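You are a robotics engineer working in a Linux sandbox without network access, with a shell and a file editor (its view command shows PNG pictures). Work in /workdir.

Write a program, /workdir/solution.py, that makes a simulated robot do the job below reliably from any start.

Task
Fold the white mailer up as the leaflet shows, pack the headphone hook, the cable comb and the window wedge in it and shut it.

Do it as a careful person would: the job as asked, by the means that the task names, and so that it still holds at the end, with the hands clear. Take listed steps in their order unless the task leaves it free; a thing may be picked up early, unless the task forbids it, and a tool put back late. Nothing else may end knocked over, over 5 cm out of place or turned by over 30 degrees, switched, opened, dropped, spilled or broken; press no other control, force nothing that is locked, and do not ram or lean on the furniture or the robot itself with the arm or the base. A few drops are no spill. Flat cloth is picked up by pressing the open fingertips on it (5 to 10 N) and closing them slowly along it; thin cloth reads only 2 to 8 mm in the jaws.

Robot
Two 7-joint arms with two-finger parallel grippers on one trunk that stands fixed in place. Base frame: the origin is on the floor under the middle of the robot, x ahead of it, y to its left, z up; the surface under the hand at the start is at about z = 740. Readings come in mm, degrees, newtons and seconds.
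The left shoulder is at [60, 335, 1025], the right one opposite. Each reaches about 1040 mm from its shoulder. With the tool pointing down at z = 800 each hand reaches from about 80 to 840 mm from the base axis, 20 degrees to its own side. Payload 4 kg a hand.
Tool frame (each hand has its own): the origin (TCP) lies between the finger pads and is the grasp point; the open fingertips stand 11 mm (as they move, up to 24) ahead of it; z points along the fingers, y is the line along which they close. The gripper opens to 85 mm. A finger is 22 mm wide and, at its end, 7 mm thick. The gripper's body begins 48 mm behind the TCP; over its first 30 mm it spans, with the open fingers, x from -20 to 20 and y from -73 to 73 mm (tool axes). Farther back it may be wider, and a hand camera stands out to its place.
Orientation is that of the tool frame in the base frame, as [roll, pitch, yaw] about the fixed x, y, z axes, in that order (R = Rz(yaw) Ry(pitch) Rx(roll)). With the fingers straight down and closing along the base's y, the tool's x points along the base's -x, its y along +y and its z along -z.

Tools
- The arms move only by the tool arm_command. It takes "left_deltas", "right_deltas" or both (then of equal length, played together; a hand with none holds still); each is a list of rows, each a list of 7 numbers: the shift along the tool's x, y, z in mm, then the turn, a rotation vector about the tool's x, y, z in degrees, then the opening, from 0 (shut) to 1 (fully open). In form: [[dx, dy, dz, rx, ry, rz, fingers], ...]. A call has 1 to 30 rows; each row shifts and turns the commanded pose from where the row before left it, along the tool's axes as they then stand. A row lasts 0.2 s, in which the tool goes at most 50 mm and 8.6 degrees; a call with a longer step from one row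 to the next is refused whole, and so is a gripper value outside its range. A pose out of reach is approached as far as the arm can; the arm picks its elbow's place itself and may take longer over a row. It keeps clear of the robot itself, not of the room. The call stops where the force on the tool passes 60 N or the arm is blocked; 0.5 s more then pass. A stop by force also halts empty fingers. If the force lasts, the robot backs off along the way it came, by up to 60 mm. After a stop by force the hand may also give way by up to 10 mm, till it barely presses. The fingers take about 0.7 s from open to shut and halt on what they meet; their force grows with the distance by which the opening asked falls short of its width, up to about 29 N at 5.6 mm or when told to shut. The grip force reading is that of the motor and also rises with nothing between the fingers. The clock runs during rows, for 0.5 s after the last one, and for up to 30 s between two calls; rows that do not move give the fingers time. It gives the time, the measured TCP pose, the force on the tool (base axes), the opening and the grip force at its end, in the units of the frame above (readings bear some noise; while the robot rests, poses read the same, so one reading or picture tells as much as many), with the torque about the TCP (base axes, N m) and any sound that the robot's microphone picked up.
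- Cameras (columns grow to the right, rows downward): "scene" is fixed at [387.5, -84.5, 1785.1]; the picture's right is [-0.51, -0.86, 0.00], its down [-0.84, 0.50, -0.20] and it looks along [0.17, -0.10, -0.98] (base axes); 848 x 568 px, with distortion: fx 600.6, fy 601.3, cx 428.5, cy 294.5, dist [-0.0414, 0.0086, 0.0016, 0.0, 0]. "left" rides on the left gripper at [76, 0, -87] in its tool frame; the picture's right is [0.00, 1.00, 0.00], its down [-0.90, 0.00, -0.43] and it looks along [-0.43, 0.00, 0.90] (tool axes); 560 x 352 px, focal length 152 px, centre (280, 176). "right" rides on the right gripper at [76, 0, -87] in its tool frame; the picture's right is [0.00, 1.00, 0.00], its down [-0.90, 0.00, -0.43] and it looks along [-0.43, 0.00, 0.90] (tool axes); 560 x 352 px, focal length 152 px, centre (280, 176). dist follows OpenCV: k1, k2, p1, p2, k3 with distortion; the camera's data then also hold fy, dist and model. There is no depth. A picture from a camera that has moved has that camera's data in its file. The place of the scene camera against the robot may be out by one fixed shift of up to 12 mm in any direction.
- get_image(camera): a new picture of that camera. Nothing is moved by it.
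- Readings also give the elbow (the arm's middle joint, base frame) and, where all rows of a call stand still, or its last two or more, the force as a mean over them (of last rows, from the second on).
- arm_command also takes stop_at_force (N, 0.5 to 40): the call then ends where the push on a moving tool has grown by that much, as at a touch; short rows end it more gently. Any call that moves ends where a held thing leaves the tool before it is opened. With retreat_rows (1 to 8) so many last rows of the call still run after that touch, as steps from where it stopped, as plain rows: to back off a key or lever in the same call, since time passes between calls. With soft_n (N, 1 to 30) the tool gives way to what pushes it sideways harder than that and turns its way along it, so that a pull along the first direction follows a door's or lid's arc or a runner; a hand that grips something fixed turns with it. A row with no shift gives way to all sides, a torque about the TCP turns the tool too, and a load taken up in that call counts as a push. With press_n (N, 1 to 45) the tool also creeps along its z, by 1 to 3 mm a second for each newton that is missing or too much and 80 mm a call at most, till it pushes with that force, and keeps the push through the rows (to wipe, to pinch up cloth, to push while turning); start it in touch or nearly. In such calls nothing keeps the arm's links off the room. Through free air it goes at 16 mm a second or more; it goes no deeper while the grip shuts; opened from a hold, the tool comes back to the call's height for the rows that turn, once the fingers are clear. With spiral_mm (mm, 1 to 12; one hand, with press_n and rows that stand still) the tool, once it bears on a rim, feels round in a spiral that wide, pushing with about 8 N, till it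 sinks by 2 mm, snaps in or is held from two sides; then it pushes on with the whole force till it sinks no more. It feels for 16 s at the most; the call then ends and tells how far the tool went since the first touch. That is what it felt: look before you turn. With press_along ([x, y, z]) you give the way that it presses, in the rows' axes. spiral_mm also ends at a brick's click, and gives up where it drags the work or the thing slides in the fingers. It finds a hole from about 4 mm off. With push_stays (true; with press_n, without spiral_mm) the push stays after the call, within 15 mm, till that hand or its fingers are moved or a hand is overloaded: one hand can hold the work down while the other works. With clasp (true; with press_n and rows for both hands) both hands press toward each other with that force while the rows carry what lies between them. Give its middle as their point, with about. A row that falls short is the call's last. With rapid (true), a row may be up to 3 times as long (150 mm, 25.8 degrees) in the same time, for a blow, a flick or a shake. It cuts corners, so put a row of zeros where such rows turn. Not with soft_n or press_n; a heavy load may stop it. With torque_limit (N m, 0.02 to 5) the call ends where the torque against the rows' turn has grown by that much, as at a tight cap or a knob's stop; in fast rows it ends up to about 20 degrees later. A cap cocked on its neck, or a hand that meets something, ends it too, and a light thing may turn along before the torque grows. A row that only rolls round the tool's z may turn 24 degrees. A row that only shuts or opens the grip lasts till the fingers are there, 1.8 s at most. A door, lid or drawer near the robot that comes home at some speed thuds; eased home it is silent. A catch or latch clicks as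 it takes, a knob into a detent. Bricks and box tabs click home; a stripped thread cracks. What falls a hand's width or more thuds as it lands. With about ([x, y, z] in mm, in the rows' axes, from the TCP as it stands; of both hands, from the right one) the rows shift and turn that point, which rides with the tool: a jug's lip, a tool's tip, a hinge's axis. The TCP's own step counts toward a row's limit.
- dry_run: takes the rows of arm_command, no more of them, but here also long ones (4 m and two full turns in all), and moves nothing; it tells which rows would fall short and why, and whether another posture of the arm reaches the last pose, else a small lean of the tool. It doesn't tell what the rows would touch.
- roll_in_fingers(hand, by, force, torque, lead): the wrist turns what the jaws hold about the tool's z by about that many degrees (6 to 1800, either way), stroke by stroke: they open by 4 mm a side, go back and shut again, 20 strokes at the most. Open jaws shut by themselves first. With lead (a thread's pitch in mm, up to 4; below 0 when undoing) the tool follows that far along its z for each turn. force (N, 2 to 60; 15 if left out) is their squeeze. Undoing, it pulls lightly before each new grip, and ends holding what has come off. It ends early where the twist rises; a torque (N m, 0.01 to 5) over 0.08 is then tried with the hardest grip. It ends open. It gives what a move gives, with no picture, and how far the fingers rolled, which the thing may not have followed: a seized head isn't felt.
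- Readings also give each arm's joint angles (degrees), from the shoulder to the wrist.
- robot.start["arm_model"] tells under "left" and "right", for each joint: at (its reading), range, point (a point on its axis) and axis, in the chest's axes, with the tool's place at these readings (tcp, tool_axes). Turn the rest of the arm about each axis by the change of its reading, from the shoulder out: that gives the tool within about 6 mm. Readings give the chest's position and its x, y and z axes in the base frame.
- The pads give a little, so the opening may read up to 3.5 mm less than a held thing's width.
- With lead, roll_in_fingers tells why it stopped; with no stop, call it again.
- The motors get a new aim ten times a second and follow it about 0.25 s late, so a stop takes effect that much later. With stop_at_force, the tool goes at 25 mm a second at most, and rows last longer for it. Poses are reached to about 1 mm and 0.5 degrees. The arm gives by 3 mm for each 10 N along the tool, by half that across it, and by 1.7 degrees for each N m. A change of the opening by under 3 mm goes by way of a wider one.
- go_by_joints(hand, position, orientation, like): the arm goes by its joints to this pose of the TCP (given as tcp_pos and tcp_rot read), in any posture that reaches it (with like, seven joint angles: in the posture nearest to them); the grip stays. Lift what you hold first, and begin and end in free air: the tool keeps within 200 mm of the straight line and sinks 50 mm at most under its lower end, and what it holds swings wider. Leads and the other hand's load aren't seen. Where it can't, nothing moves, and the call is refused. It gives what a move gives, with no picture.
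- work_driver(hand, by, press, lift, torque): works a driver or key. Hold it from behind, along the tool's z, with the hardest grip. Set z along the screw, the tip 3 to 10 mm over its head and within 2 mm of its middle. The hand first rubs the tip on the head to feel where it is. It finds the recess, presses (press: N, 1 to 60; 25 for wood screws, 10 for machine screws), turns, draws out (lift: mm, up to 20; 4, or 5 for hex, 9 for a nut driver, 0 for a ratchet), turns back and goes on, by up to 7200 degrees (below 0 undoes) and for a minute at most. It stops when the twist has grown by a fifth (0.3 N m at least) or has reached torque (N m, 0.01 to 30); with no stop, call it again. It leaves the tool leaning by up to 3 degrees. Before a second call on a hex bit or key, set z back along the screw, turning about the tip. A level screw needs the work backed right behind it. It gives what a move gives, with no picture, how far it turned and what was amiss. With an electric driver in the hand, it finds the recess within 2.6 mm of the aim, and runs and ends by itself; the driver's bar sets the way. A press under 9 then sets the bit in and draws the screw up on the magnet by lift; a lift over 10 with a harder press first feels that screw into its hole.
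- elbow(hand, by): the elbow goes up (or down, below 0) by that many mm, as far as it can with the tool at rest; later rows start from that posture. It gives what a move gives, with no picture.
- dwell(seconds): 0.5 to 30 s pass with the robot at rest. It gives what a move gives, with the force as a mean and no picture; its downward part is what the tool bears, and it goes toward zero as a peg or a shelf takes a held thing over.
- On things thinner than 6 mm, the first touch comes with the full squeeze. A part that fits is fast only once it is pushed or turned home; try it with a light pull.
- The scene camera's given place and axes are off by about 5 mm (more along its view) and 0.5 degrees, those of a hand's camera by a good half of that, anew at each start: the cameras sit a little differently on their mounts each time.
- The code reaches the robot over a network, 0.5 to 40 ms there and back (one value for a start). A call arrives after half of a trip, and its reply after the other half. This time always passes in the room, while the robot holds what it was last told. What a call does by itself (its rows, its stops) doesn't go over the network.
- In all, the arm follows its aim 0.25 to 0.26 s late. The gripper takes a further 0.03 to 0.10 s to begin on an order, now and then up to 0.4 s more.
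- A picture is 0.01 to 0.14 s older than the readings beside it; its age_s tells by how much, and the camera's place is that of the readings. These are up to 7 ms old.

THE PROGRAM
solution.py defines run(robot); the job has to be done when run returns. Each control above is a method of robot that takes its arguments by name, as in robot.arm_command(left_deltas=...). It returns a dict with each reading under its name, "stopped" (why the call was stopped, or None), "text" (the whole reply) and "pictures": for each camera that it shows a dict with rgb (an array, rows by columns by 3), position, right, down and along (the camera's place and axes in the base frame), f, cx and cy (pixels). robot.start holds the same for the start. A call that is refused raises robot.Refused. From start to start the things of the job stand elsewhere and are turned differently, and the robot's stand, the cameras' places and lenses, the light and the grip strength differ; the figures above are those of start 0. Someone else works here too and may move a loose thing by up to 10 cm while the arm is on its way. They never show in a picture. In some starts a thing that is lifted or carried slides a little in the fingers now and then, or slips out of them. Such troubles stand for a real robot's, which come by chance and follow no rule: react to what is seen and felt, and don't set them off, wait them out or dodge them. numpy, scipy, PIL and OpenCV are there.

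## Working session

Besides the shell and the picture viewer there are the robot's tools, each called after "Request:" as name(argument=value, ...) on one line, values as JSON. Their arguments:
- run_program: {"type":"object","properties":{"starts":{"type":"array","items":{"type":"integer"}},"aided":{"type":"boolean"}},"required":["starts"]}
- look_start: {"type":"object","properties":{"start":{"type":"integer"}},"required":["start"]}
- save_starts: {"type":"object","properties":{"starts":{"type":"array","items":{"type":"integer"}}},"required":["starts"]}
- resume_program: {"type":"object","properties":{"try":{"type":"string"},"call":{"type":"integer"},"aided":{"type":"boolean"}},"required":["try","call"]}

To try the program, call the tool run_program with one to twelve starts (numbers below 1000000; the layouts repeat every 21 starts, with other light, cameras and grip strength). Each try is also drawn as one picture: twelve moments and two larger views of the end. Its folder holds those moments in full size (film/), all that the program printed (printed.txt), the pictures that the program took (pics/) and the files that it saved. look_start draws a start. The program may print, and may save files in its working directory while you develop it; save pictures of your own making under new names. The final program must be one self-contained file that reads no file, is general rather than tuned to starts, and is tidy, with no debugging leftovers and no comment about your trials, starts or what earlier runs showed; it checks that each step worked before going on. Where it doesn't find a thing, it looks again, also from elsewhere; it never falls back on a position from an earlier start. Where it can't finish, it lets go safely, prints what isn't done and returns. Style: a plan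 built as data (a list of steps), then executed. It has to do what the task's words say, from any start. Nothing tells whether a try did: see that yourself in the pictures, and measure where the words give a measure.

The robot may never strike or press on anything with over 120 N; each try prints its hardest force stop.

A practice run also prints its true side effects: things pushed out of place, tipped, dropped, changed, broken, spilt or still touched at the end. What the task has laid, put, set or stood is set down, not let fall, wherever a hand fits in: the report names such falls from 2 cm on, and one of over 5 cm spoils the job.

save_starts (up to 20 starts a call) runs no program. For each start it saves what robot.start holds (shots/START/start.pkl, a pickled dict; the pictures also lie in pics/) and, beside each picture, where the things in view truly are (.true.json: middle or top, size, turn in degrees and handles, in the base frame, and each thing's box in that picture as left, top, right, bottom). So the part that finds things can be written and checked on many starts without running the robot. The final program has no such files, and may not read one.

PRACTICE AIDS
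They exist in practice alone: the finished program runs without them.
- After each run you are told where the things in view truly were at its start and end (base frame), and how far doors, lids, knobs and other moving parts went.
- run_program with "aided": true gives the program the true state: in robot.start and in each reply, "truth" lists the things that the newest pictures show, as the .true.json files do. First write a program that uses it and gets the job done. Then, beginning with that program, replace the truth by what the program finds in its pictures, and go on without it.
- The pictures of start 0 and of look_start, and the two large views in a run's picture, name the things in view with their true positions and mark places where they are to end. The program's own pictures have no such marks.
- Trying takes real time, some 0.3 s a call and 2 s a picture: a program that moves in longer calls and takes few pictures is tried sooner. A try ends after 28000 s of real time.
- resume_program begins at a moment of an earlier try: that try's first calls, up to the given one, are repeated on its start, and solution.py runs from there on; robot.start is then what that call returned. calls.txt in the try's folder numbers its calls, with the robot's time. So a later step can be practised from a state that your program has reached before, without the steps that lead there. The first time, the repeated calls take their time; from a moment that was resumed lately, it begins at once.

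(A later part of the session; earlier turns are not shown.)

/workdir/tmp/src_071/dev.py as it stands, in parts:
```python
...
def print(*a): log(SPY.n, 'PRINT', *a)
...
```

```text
start 755: the program ran to its end; ended at 681 s after 476 calls; force stops 0; side effects: none; picture: runs/071_start755/film.png
truly, at the start (base frame, mm): white mailer middle [552.0, -50.0, 741.0], turned -63.0 degrees; headphone hook middle [721.0, -305.0, 748.0], turned 22.0 degrees; white mailer inside top [556.0, -48.0, 743.0], turned -63.0 degrees; cable comb middle [716.0, 305.0, 748.0], turned 111.0 degrees; window wedge middle [765.0, -163.0, 748.0], turned 166.0 degrees; white mailer left inner wall middle [464.0, 123.0, 741.0], turned to 0.0 degrees (shut 90.0, open 0.0); white mailer left wall top middle [480.0, 92.0, 741.0], turned to 0.0 degrees (shut 90.0, open 0.0); white mailer right front ear middle [527.0, -192.0, 741.0], turned to -0.0 degrees (shut 90.0, open 0.0); white mailer left back ear middle [577.0, 91.0, 741.0], turned to 0.0 degrees (shut 90.0, open 0.0); white mailer left outer wall middle [496.0, 61.0, 741.0], turned to -0.0 degrees (shut 90.0, open 0.0); white mailer left lid wing middle [660.0, 123.0, 741.0], turned to 0.0 degrees (shut 90.0, open 0.0); white mailer right wall top middle [624.0, -193.0, 741.0], turned to 0.0 degrees (shut 90.0, open 0.0); white mailer right outer wall middle [609.0, -162.0, 741.0], turned to -0.0 degrees (shut 90.0, open 0.0); white mailer right inner wall middle [640.0, -223.0, 741.0], turned to 0.0 degrees (shut 90.0, open 0.0); white mailer front wall middle [474.0, -90.0, 741.0], turned to 0.0 degrees (shut 90.0, open 0.0); white mailer left front ear middle [423.0, 13.0, 741.0], turned to -0.0 degrees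 (shut 90.0, open 0.0)
truly, at the end (base frame, mm): white mailer middle [573.0, 5.0, 741.0], turned -89.0 degrees; white mailer right wall top middle [575.0, -86.0, 804.0], turned to 91.2 degrees (shut 90.0, open 0.0); white mailer left wall top middle [571.0, 95.0, 804.0], turned to 93.2 degrees (shut 90.0, open 0.0); white mailer right front ear middle [540.0, -86.0, 774.0], turned to 89.5 degrees (shut 90.0, open 0.0); white mailer left front ear middle [537.0, 94.0, 774.0], turned to 89.5 degrees (shut 90.0, open 0.0); white mailer right outer wall middle [575.0, -89.0, 773.0], turned to 89.6 degrees (shut 90.0, open 0.0); white mailer right inner wall middle [575.0, -82.0, 773.0], turned to 88.2 degrees (shut 90.0, open 0.0); white mailer left outer wall middle [571.0, 98.0, 773.0], turned to 89.6 degrees (shut 90.0, open 0.0); white mailer right lid wing middle [576.0, -75.0, 780.0], turned to 95.4 degrees (shut 90.0, open 0.0); white mailer left inner wall middle [572.0, 91.0, 773.0], turned to 86.2 degrees (shut 90.0, open 0.0); white mailer lid middle [574.0, 5.0, 803.0], turned to 91.2 degrees (shut 90.0, open 0.0); white mailer front wall middle [514.0, 4.0, 773.0], turned to 84.8 degrees (shut 90.0, open 0.0); white mailer tuck flap middle [519.0, 4.0, 773.0], turned to 88.2 degrees (shut 90.0, open 0.0); white mailer back wall middle [629.0, 6.0, 773.0], turned to 90.6 degrees (shut 90.0, open 0.0)
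truly, parts that move: white mailer left inner wall turns from 90 (shut) to 0 (open) degrees: 0 at the start, 0 to 109.1 on the way, 86.2 at the end; white mailer left wall top turns from 90 (shut) to 0 (open) degrees: 0 at the start, -1.3 to 98.2 on the way, 93.2 at the end; white mailer right front ear turns from 90 (shut) to 0 (open) degrees: -0 at the start, -2.3 to 160.9 on the way, 89.5 at the end; white mailer left back ear turns from 90 (shut) to 0 (open) degrees: 0 at the start, -32.3 to 155.1 on the way, 89.5 at the end; white mailer left outer wall turns from 90 (shut) to 0 (open) degrees: -0 at the start, -0 to 90.4 on the way, 89.6 at the end; white mailer left lid wing turns from 90 (shut) to 0 (open) degrees: 0 at the start, -0.2 to 171.4 on the way, 98.4 at the end; white mailer right wall top turns from 90 (shut) to 0 (open) degrees: 0 at the start, 0 to 92.4 on the way, 91.2 at the end; white mailer right outer wall turns from 90 (shut) to 0 (open) degrees: -0 at the start, -0 to 90.4 on the way, 89.6 at the end
The mailer is folded, packed and shut.
```

```bash
cd /workdir && cmp solution.py tmp/solution_071.py && cmp solution.py runs/071_start755/solution.py && echo same && python3 tmp/ends.py 071 && grep -H . runs/071_*/printed.txt | grep -v "folded, packed" && cat src/pack.py
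```

```text
same
runs/071_start738/printed.txt:The cable comb is not where it was seen; going to it anew.
runs/071_start738/printed.txt:The cable comb is not where it was seen; going to it anew.
runs/071_start738/printed.txt:The cable comb is not where it was seen; going to it anew.
runs/071_start744/printed.txt:get the cable comb out of the way: the cable comb is not in the fingers
runs/071_start748/printed.txt:get the cable comb out of the way: the cable comb is not in the fingers
runs/071_start752/printed.txt:The window wedge is not where it was seen; going to it anew.
runs/071_start753/printed.txt:The cable comb is not where it was seen; going to it anew.


# ---------------------------------------------------------------- packing
# name: point and width of the grip across it, and of the grip along it
GRIPS = {'headphone hook': (((6, 0), 40), ((0, 10), 70)),
         'cable comb': (((0, 0), 26), ((0, 0), 68)),
         'window wedge': (((-10, 0), 26), ((0, 0), 73))}
BERTHS = (41, -49, -7)
PLAIN_GRIPS = [(False, lean) for lean in (10, 0, 20)]
ALL_GRIPS = [(lengthwise, sign * lean) for lean in range(0, 50, 8) for lengthwise in (False, True) for sign in (1, -1)]
LOOKOUTS = [(480, 400), (640, 450), (620, 260), (420, 220)]
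LOOKS_FROM_ELSEWHERE = (2, 4, 6, 8)


class OutOfReach(Trouble):
    """None of the grips that were allowed reaches a thing."""


def find(b, name, cameras=CAMERAS, elsewhere=False):
    """Find a thing from where the hands are, else from other places. Returns the side of the hand that is to take it."""
    found = None if elsewhere else find_thing(b.views(cameras), name, WORK_PLACE)
    if found is None and cameras != CAMERAS:
        raise Trouble(f'the {name} is not under the hand')
    if found is None:
        for x, y in np.roll(LOOKOUTS, -(b.attempt // 2), 0):
            b.travel({s: upright(b, s, (x, -s * y, TABLE + 190), 20) for s in b.hands})
            found = find_thing(b.views(), name, WORK_PLACE)
            if found is not None:
                break
        b.travel({s: parked(b, s) for s in b.hands})
    if found is None:
        raise Trouble(f'the {name} is not found')
    b.things[name] = found
    return 1 if found[0][1] < b.origin[1] else -1


def place_of(b, name):
    return (b.things[name][0] - b.origin) @ b.axes


def in_mailer(b, name):
    u, v, _ = place_of(b, name)
    return abs(u) < 80 and abs(v) < 50


def clear_of_mailer(b, pose):
    """The least distance between the hand and the mailer, once that stands with its lid up."""
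    p, R, gap = pose
    balls = np.array([(0, s * y, z, r) for s in (1, -1) for y, z, r in ((gap / 2 + 26, -15, 15), (52, -55, 24))]
                     + [(0, 0, -90, 42), (0, 0, -170, 50), (80, 0, -95, 28), (45, 0, -170, 45)], float)
    at = (p + balls[:, :3] @ R.T - b.origin) @ b.axes
    blocks = (((-95, -58, 0), (95, 62, 66)), ((-136, 45, 66), (136, 70, 170)), ((-80, 40, 170), (80, 75, 230)))
    gaps = [(np.linalg.norm(at - np.clip(at, *block), axis=1) - balls[:, 3]).min() for block in blocks]
    return min(gaps) if b.angles['back'] > 10 else np.inf


def backed_off(pose, by, gap=None):
    p, R, old_gap = pose
    return p - R @ Z * by, R, old_gap if gap is None else gap


def comfortable(b, side, pose):
    """Whether the wrist can turn to this pose, reaches it with some room and keeps the hand off the mailer."""
    p, R, _ = pose
    toward = (SHOULDERS[b.hands[side]] - p) * vec(1, 1, 0)
    heading = np.degrees(np.arctan2(-side * np.cross(toward, R[:, 0])[2], toward @ R[:, 0]))
    return (not -160 < heading < -22 and 330 < np.linalg.norm(wrist(b.hands[side], pose) + Z * 50) < 722
            and min(clear_of_mailer(b, pose), clear_of_mailer(b, backed_off(pose, 110))) > 4)


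def grasp_pose(b, side, name, choices, near=None):
    """The first pose round the thing, of these (lengthwise, lean toward the camera), that is free and in reach.
    It may have to be `near` another pose."""
    (middle, axes), hand = b.things[name], b.hands[side]
    for lengthwise, lean in choices:
        point, width = GRIPS[name][lengthwise]
        if abs(axes[2, 2]) < 0.5 and not lengthwise:
            width = THICK
        tip = vec(*(middle + axes @ vec(*point, 0))[:2], TABLE + 3.5 + 11 * sin(abs(lean)))
        line = np.cross(Z, axes @ U) if lengthwise else axes @ U
        for camera in sorted((line, -line), key=lambda way: way @ (tip - SHOULDERS[hand])):
            R = rot(np.cross(Z, camera), lean) @ down(camera)
            pose = tip - R @ Z * tip_ahead(width), R, width
            if near and (np.linalg.norm(pose[0] - near[0]) > 25 or np.linalg.norm(turn_between(R, near[1])) > 0.5):
                continue
            if comfortable(b, side, pose) and b.arms.reaches(hand, b.arms.swing(hand, backed_off(pose, 30 if near else 110)) + [pose]):
                return pose
    return None


def holding(b, side):
    return b.arms.gap(b.hands[side]) > 7


def carry(b, side, name, path, step):
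    b.move({side: path}, step=step, laden=True)
    if not holding(b, side):
        raise Trouble(f'the {name} is not in the fingers')


def reach_for(b, side, name, choices):
    """Bring the open hand near a thing and look at it from close by. If it lies otherwise than was seen, go to it anew.
    Returns the pose of the grip and the opening of the hand."""
    for _ in range(4):
        first = grasp_pose(b, side, name, choices)
        if first is None:
            raise OutOfReach(f'the {name} is out of reach')
        wide = min(WIDEST, first[2] + 34)
        b.travel({side: backed_off(first, 110, wide)})
        b.move({side: [backed_off(first, 45, wide)]}, step=25, free=True)
        find(b, name, [b.hands[side]])
        pose = grasp_pose(b, side, name, choices, near=first)
        if pose is not None:
            return pose, wide
        print(f'The {name} is not where it was seen; going to it anew.')
        b.move({side: [backed_off(first, 110, wide)]}, free=True)
    raise Trouble(f'the hand has not come round the {name}')


def take(b, side, name, choices):
    """Grip a thing and lift it a little. Returns the pose of the grip."""
    (p, R, width), wide = reach_for(b, side, name, choices)
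    b.move({side: [backed_off((p, R, wide), 30)]}, free=True)
    b.approach(side, [(p, R, wide)])
    b.move({side: [(p, R, width + 4), (p, R, 0.0), (p, R, 0.0)]})
    b.carrier = side
    carry(b, side, name, [(p + Z * 22, R, 0.0)], 12)
    return p, R, width


def set_down(b, side, pose):
    """Lower the held thing till it stands, open the fingers a little and draw them out."""
    p, R, _ = pose
    b.move({side: [(p - Z * 4, R, 0.0)]}, step=4, stop_at_force=3)
    b.move({side: [b.shifted(side, Z * 1, min(WIDEST, b.arms.gap(b.hands[side]) + 11))] * 2})
    b.carrier = None
    b.move({side: [backed_off(b.shifted(side), by) for by in (20, 110)]}, free=True)


def set_aside(b, side, name):
    """Lay a thing out of the way of the folding, where a plain grip reaches it."""
    hand = b.hands[side]
    p, R, width = take(b, side, name, ALL_GRIPS)
    others = [middle for other, (middle, _) in b.things.items() if other != name]

    def room(place):
        return min(120, np.linalg.norm(place - b.origin) - 210, *(np.linalg.norm(place - middle) for middle in others))

    places = [vec(x, -side * y, p[2]) for x in (560, 620, 680) for y in (390, 430, 470, 510)]
    square = np.degrees(np.arctan2(R[1, 0], -R[0, 0]))
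    for place in sorted(places, key=lambda place: np.linalg.norm(place - p) / 10 - room(place)):
        for turn in (square, square + 180, 0):
            goal = place, rot(Z, turn) @ R, 0.0
            path = b.arms.swing(hand, (place + Z * 22, *goal[1:]))
            if comfortable(b, side, goal) and b.arms.reaches(hand, path + [goal, backed_off(goal, 110)]):
                carry(b, side, name, path, 30)
                return set_down(b, side, goal)
    raise Trouble(f'there is no place for the {name}')


def clear_away(b, name):
    """A thing that lies where the blank or the hands will pass is laid aside."""
    side = find(b, name, elsewhere=b.attempt in LOOKS_FROM_ELSEWHERE)
    if abs(b.things[name][0][1]) < 345 or grasp_pose(b, side, name, PLAIN_GRIPS) is None:
        b.travel({-side: parked(b, -side)})
        set_aside(b, side, name)
        find(b, name)
        if abs(b.things[name][0][1]) < 330:
            raise Trouble(f'the {name} is still in the way')


def draw_along(b, side, name, shift):
    """Press on the middle of a thing that lies too near a wall and draw it away from that, by this shift."""
    (u, v, _), way = place_of(b, name), unit(shift)
    u, v = u - 4 * way[0], max(v, -32) if in_mailer(b, name) else v - 10 * way[1]
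    leaning = down(-V, 26 * way[0], min(26 * way[1], -v / 3, 0))
    b.travel({side: b.pose((side * 165, -25, 115), leaning)})
    b.move({side: [b.pose((u, v, 115), leaning), b.pose((u, v, 75), leaning)]}, free=True)
    b.touch_down(side, 76)
    b.hold_down(side, 9)
    b.push(side, [b.shifted(side, shift)], 9, -Z, step=5)
    b.move({side: [b.shifted(side, Z * 6 - 2 * way), backed_off(b.shifted(side), 30), b.shifted(side, Z * 100 + 12 * way)]}, free=True)


def keep_off_walls(b, name):
    """Inside the mailer a thing must leave room for the wings and the tuck flap."""
    for _ in range(3):
        points = (corners(name, *b.things[name]).reshape(-1, 3) - b.origin) @ b.axes
        beyond = (points - np.clip(points, (-70, -47, -99), (70, 99, 99))) * vec(1, 1, 0)
        beyond = beyond.max(0) + beyond.min(0)
        if not beyond.any():
            return
        side = 1 if points[:, 0].mean() > 0 else -1
        press_wall(b, -side)
        draw_along(b, side, name, -beyond - 9 * np.sign(beyond))
        leave_wall(b, -side)
        stand_back(b)
        b.look()
        find(b, name)


def put_in(b, side, name):
    """Set a thing in a free berth of the mailer. Near a side wall the hand leans away from that."""
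    p, R, width = take(b, side, name, PLAIN_GRIPS)
    taken = [place_of(b, other)[0] for other in b.things if in_mailer(b, other)]
    u = max(BERTHS, key=lambda berth: min([34, *(abs(berth - other) for other in taken)]))
    lean, tilt = np.degrees(np.arccos(-R[2, 2])), -22 * np.sign(u) * (abs(u) > 20)
    along = (p + R @ Z * tip_ahead(width) - b.things[name][0]) @ unit(R[:, 0] * vec(1, 1, 0))
    goal = b.pose((u, lean / 3 - 4 - along, CARD + 3.5 + 11 * sin(lean) + (width / 2 + 2) * sin(abs(tilt))),
                  rot(V, tilt) @ down(-V, 0, -lean), width)

    def over(*shift):
        return goal[0] + b.axes @ vec(*shift), goal[1], 0.0

    carry(b, side, name, b.arms.swing(b.hands[side], (over(side * 230 - u, -25, 24)[0], b.axes @ down(-V, 0, -lean), 0.0)), 40)
    carry(b, side, name, [over(side * 165 - u, -25, 85), over(0, -25, 85), over(0, -4, 55), over(0, 0, 22)], 30)
    set_down(b, side, goal)


def pack(b, name):
    """Put a thing in the mailer. If no plain grip reaches it, it is first drawn clear of the mailer or laid elsewhere."""
    make_room(b)
    side = find(b, name, elsewhere=b.attempt in LOOKS_FROM_ELSEWHERE)
    if not in_mailer(b, name):
        away = place_of(b, name) - np.clip(place_of(b, name), (-79, -49, -99), (79, 49, 99))
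        if np.linalg.norm(away) < 115 and grasp_pose(b, side, name, ALL_GRIPS) is None:
            draw_along(b, side, name, unit(away) * 150 - away)
            stand_back(b)
            find(b, name)
        try:
            put_in(b, side, name)
        except OutOfReach:
            set_aside(b, side, name)
            find(b, name)
            put_in(b, side, name)
        stand_back(b)
        b.look()
        find(b, name)
    if not in_mailer(b, name):
        raise Trouble(f'the {name} is not in the mailer')
    keep_off_walls(b, name)
```

View /workdir/tmp/ends.png

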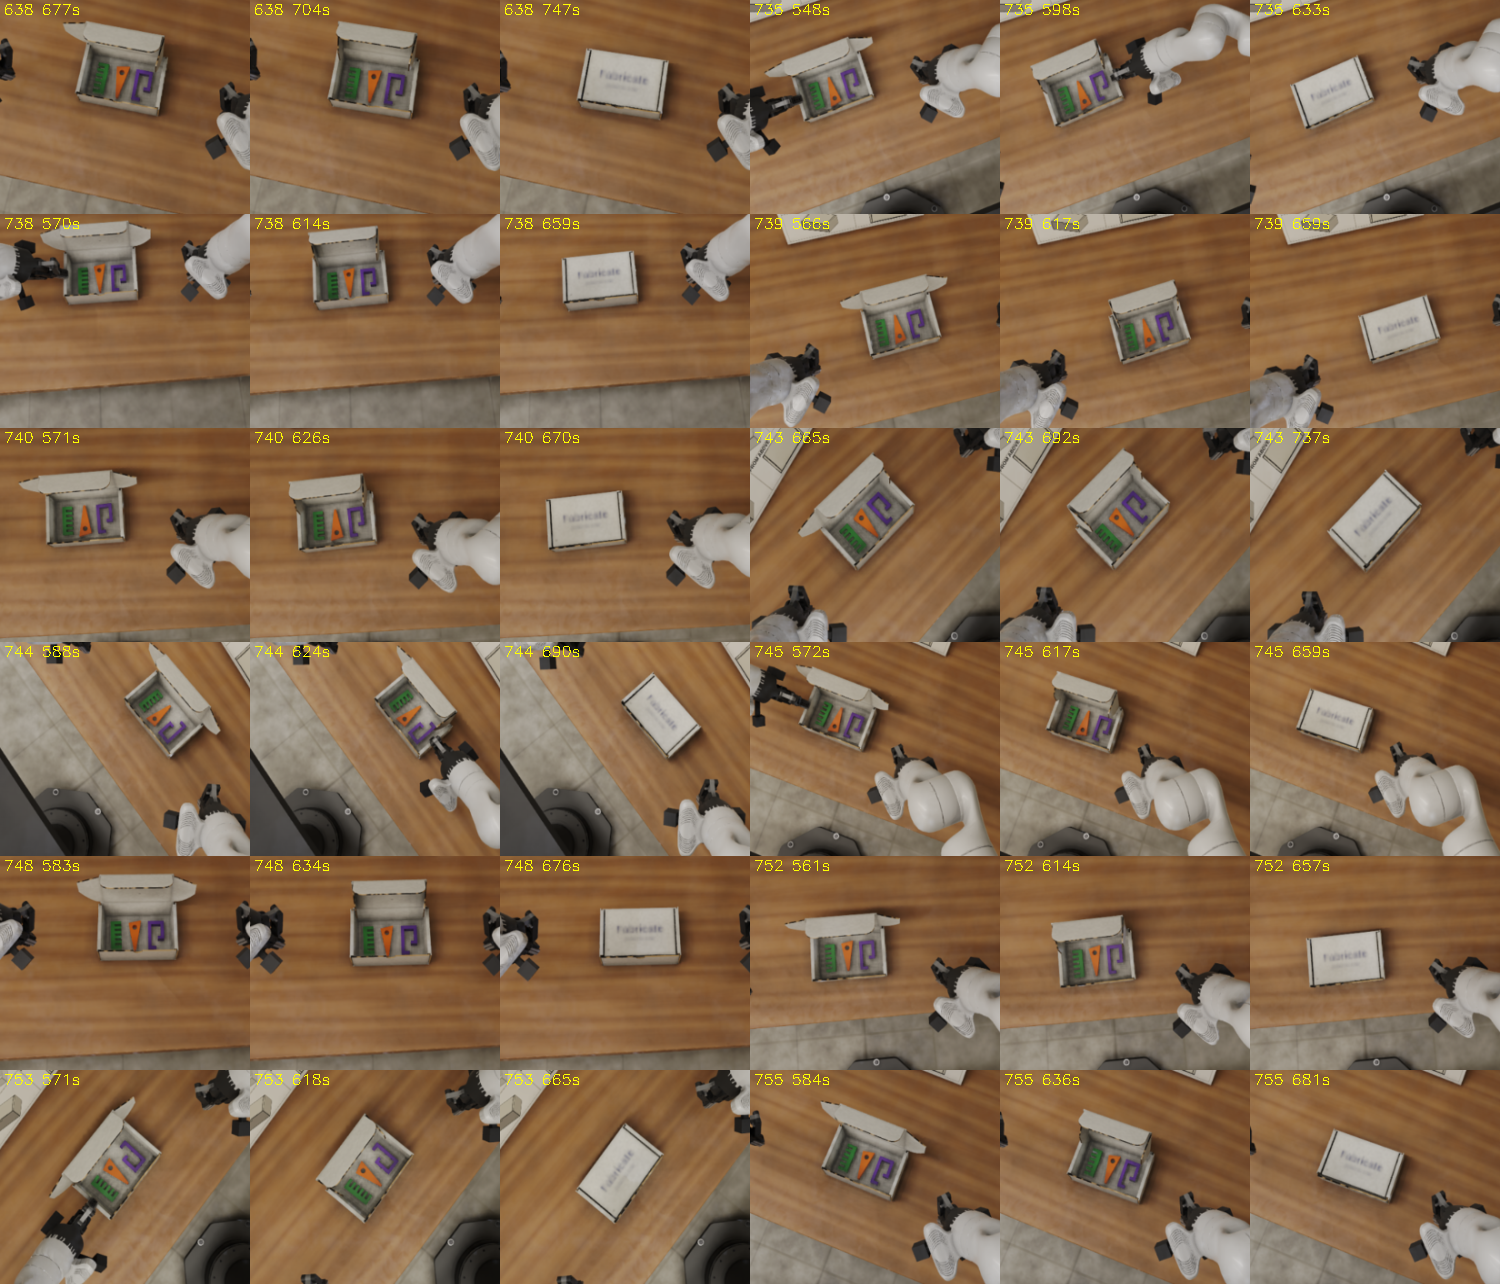

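```bash
cd /workdir && for r in 738 744 748; do echo == $r; sed -n 18,100p runs/071_start$r/calls.txt | awk '{printf "%s%s ",$1,substr($4,1,1)}'; echo; done; for r in 738 752 753; do echo == $r single looks; python3 - $r <<'E'
import sys,glob,json
run='071_start'+sys.argv[1]
calls=[int(l.split()[0]) for l in open(f'runs/{run}/calls.txt') if 'get_image' in l]
fs=[f for f in sorted(glob.glob(f'runs/{run}/pics/*.png')) if '/000_' not in f]
for c,f in zip(calls,fs):
    if c-1 not in calls and c+1 not in calls: print(c,f.split('_')[-1][:-4],[round(x) for x in json.load(open(f[:-3]+'json'))['position']],end=' | ')
print()
E
done
```

```text
== 738
18g 19g 20g 21g 22g 23g 24g 25g 26g 27g 28g 29g 30g 31d 32g 33g 34g 35a 36d 37a 38a 39g 40a 41d 42d 43a 44a 45g 46a 47d 48a 49a 50g 51d 52a 53a 54a 55a 56d 57a 58a 59a 60a 61g 62g 63g 64g 65g 66g 67a 68d 69a 70a 71g 72d 73a 74a 75a 76a 77d 78a 79a 80a 81a 82g 83g 84g 85a 86a 87g 88g 89g 90a 91a 92a 93a 94a 95a 96a 97a 98a 99a 100g 
== 744
18g 19g 20g 21g 22g 23g 24g 25g 26g 27g 28g 29g 30g 31a 32d 33a 34a 35g 36d 37a 38a 39a 40a 41d 42a 43a 44a 45a 46g 47g 48g 49g 50g 51g 52a 53d 54a 55a 56g 57d 58a 59a 60a 61a 62a 63a 64a 65a 66g 67g 68g 69g 70g 71g 72a 73d 74a 75a 76g 77d 78a 79a 80a 81a 82d 83a 84a 85a 86a 87g 88g 89g 90g 91g 92g 93a 94d 95a 96a 97g 98d 99a 100a 
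== 748
18g 19g 20g 21g 22g 23g 24g 25g 26g 27g 28g 29g 30g 31a 32d 33a 34a 35g 36d 37a 38a 39a 40a 41d 42a 43a 44a 45a 46g 47g 48g 49g 50g 51g 52a 53d 54a 55a 56g 57d 58a 59a 60a 61a 62a 63a 64a 65a 66g 67g 68g 69g 70g 71g 72a 73d 74a 75a 76g 77d 78a 79a 80a 81a 82d 83a 84a 85a 86a 87g 88g 89g 90g 91g 92g 93a 94d 95a 96a 97g 98d 99a 100a 
== 738 single looks
39 left [689, 271, 884] | 45 left [792, 194, 897] | 50 left [630, 266, 896] | 71 right [669, -237, 900] | 325 right [591, -294, 883] | 349 left [655, 307, 881] | 354 left [580, 387, 882] | 378 right [577, -394, 888] | 
== 752 single looks
40 left [642, 223, 898] | 62 right [892, -292, 910] | 68 right [895, -317, 915] | 323 right [646, -298, 884] | 347 left [517, 386, 884] | 371 right [693, -417, 886] | 
== 753 single looks
35 right [574, -221, 897] | 56 left [568, 242, 899] | 61 left [505, 242, 899] | 82 right [692, -190, 887] | 336 right [515, -390, 886] | 360 left [459, 391, 884] | 384 right [579, -510, 886] | 
```

```bash
cd /workdir && sed -n 56,66p runs/071_start744/calls.txt | tr '\n' ';'; echo; sed -n 56,66p runs/071_start748/calls.txt | tr '\n' ';'; echo; python3 - <<'E'
import glob
from PIL import Image, ImageDraw
rows=[('744',[56,69,76]),('748',[56,69,76]),('738',[39,45,50])]
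M=Image.new('RGB',(1680,1056))
for j,(s,ns) in enumerate(rows):
    run='071_start'+s
    calls=[int(l.split()[0]) for l in open(f'runs/{run}/calls.txt') if 'get_image' in l]
    m=dict(zip(calls,[f for f in sorted(glob.glob(f'runs/{run}/pics/*.png')) if '/000_' not in f]))
    for i,n in enumerate(ns):
        im=Image.open(m[n]).convert('RGB'); ImageDraw.Draw(im).text((4,4),f'{s} call {n}',fill=(255,0,0)); M.paste(im,(560*i,352*j))
M.save('tmp/mont.png')
E
```

```text
56 40.7 s get_image;57 41.1 s dry_run;58 41.9 s arm_command;59 43.7 s arm_command;60 45.6 s arm_command;61 46.5 s arm_command;62 47.8 s arm_command;63 49.3 s arm_command;64 50.0 s arm_command;65 52.1 s arm_command;66 52.1 s get_image;
56 43.4 s get_image;57 43.8 s dry_run;58 44.5 s arm_command;59 46.3 s arm_command;60 48.3 s arm_command;61 49.2 s arm_command;62 50.6 s arm_command;63 52.2 s arm_command;64 52.9 s arm_command;65 57.8 s arm_command;66 57.8 s get_image;
```

View /workdir/tmp/mont.png

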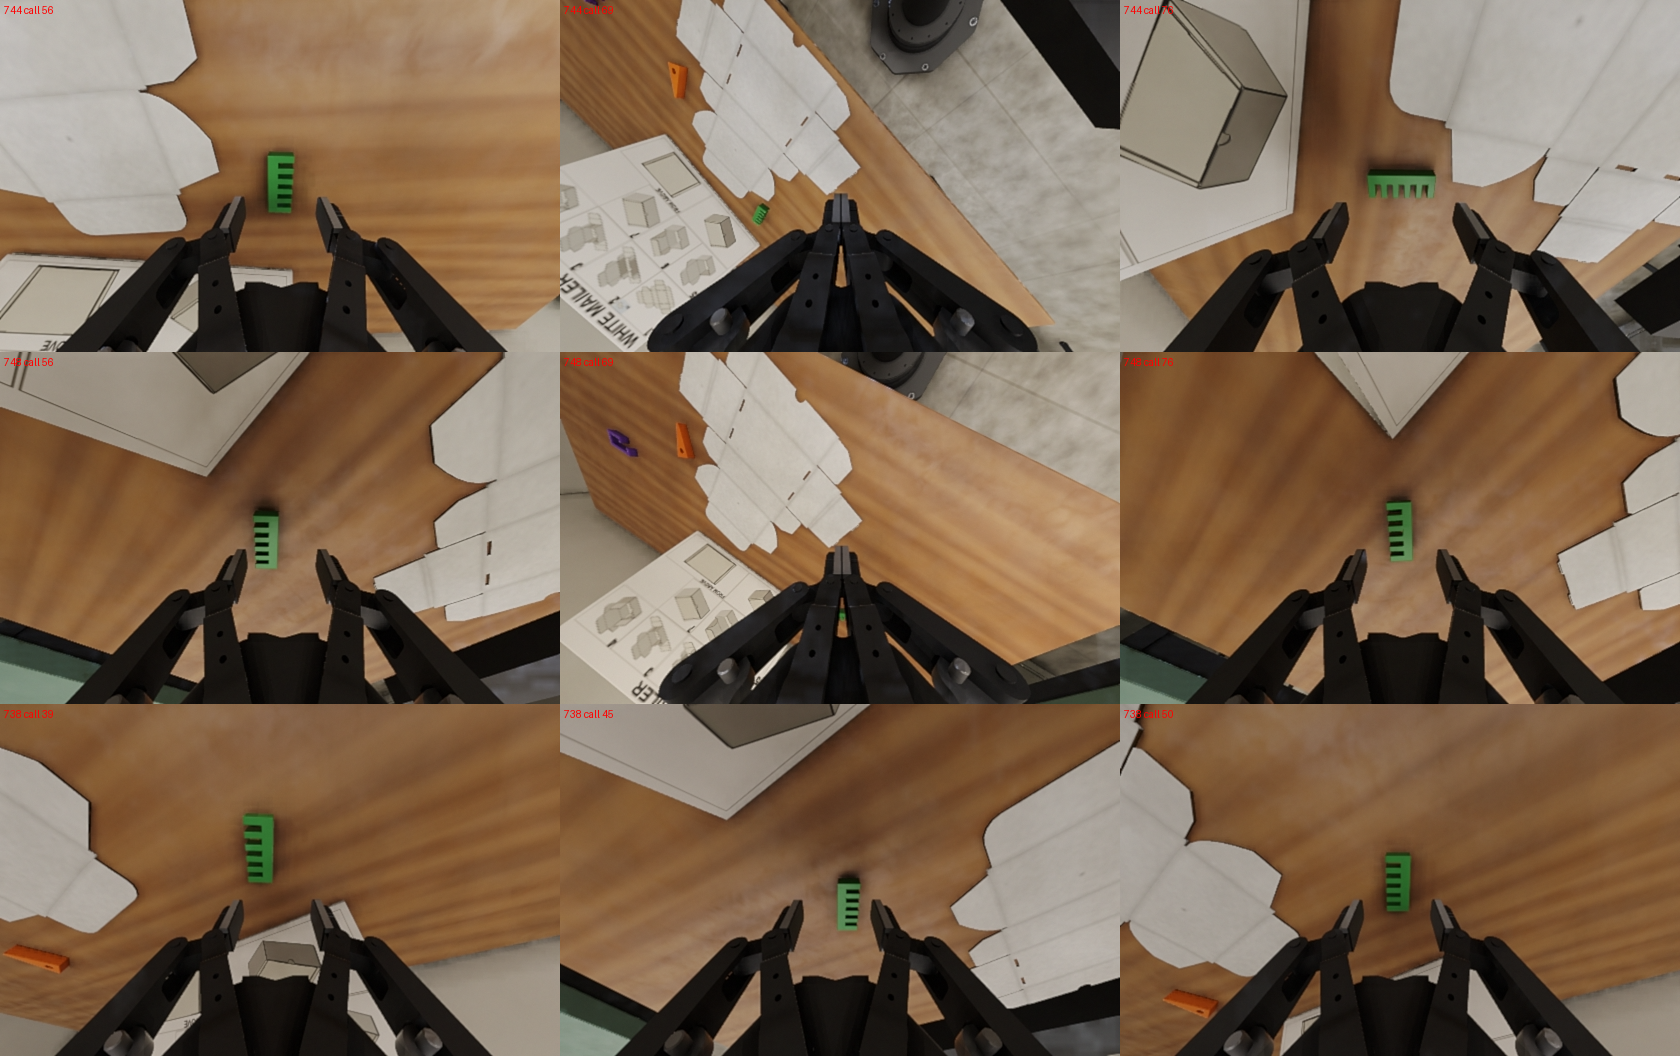

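```bash
cd /workdir && cmp solution.py runs/071_start755/solution.py && echo "solution.py = build of run 071" && (grep -n -i -E "peek|pickle|truth|[^_]open\(|imwrite|\.save|aided|TODO" solution.py || echo "no leftovers") && grep -n -E "^(import|from) " solution.py
```

```text
solution.py = build of run 071
no leftovers
2:import re
4:import numpy as np
5:import cv2
6:from scipy.ndimage import map_coordinates
7:from scipy.spatial.transform import Rotation as Rot
```

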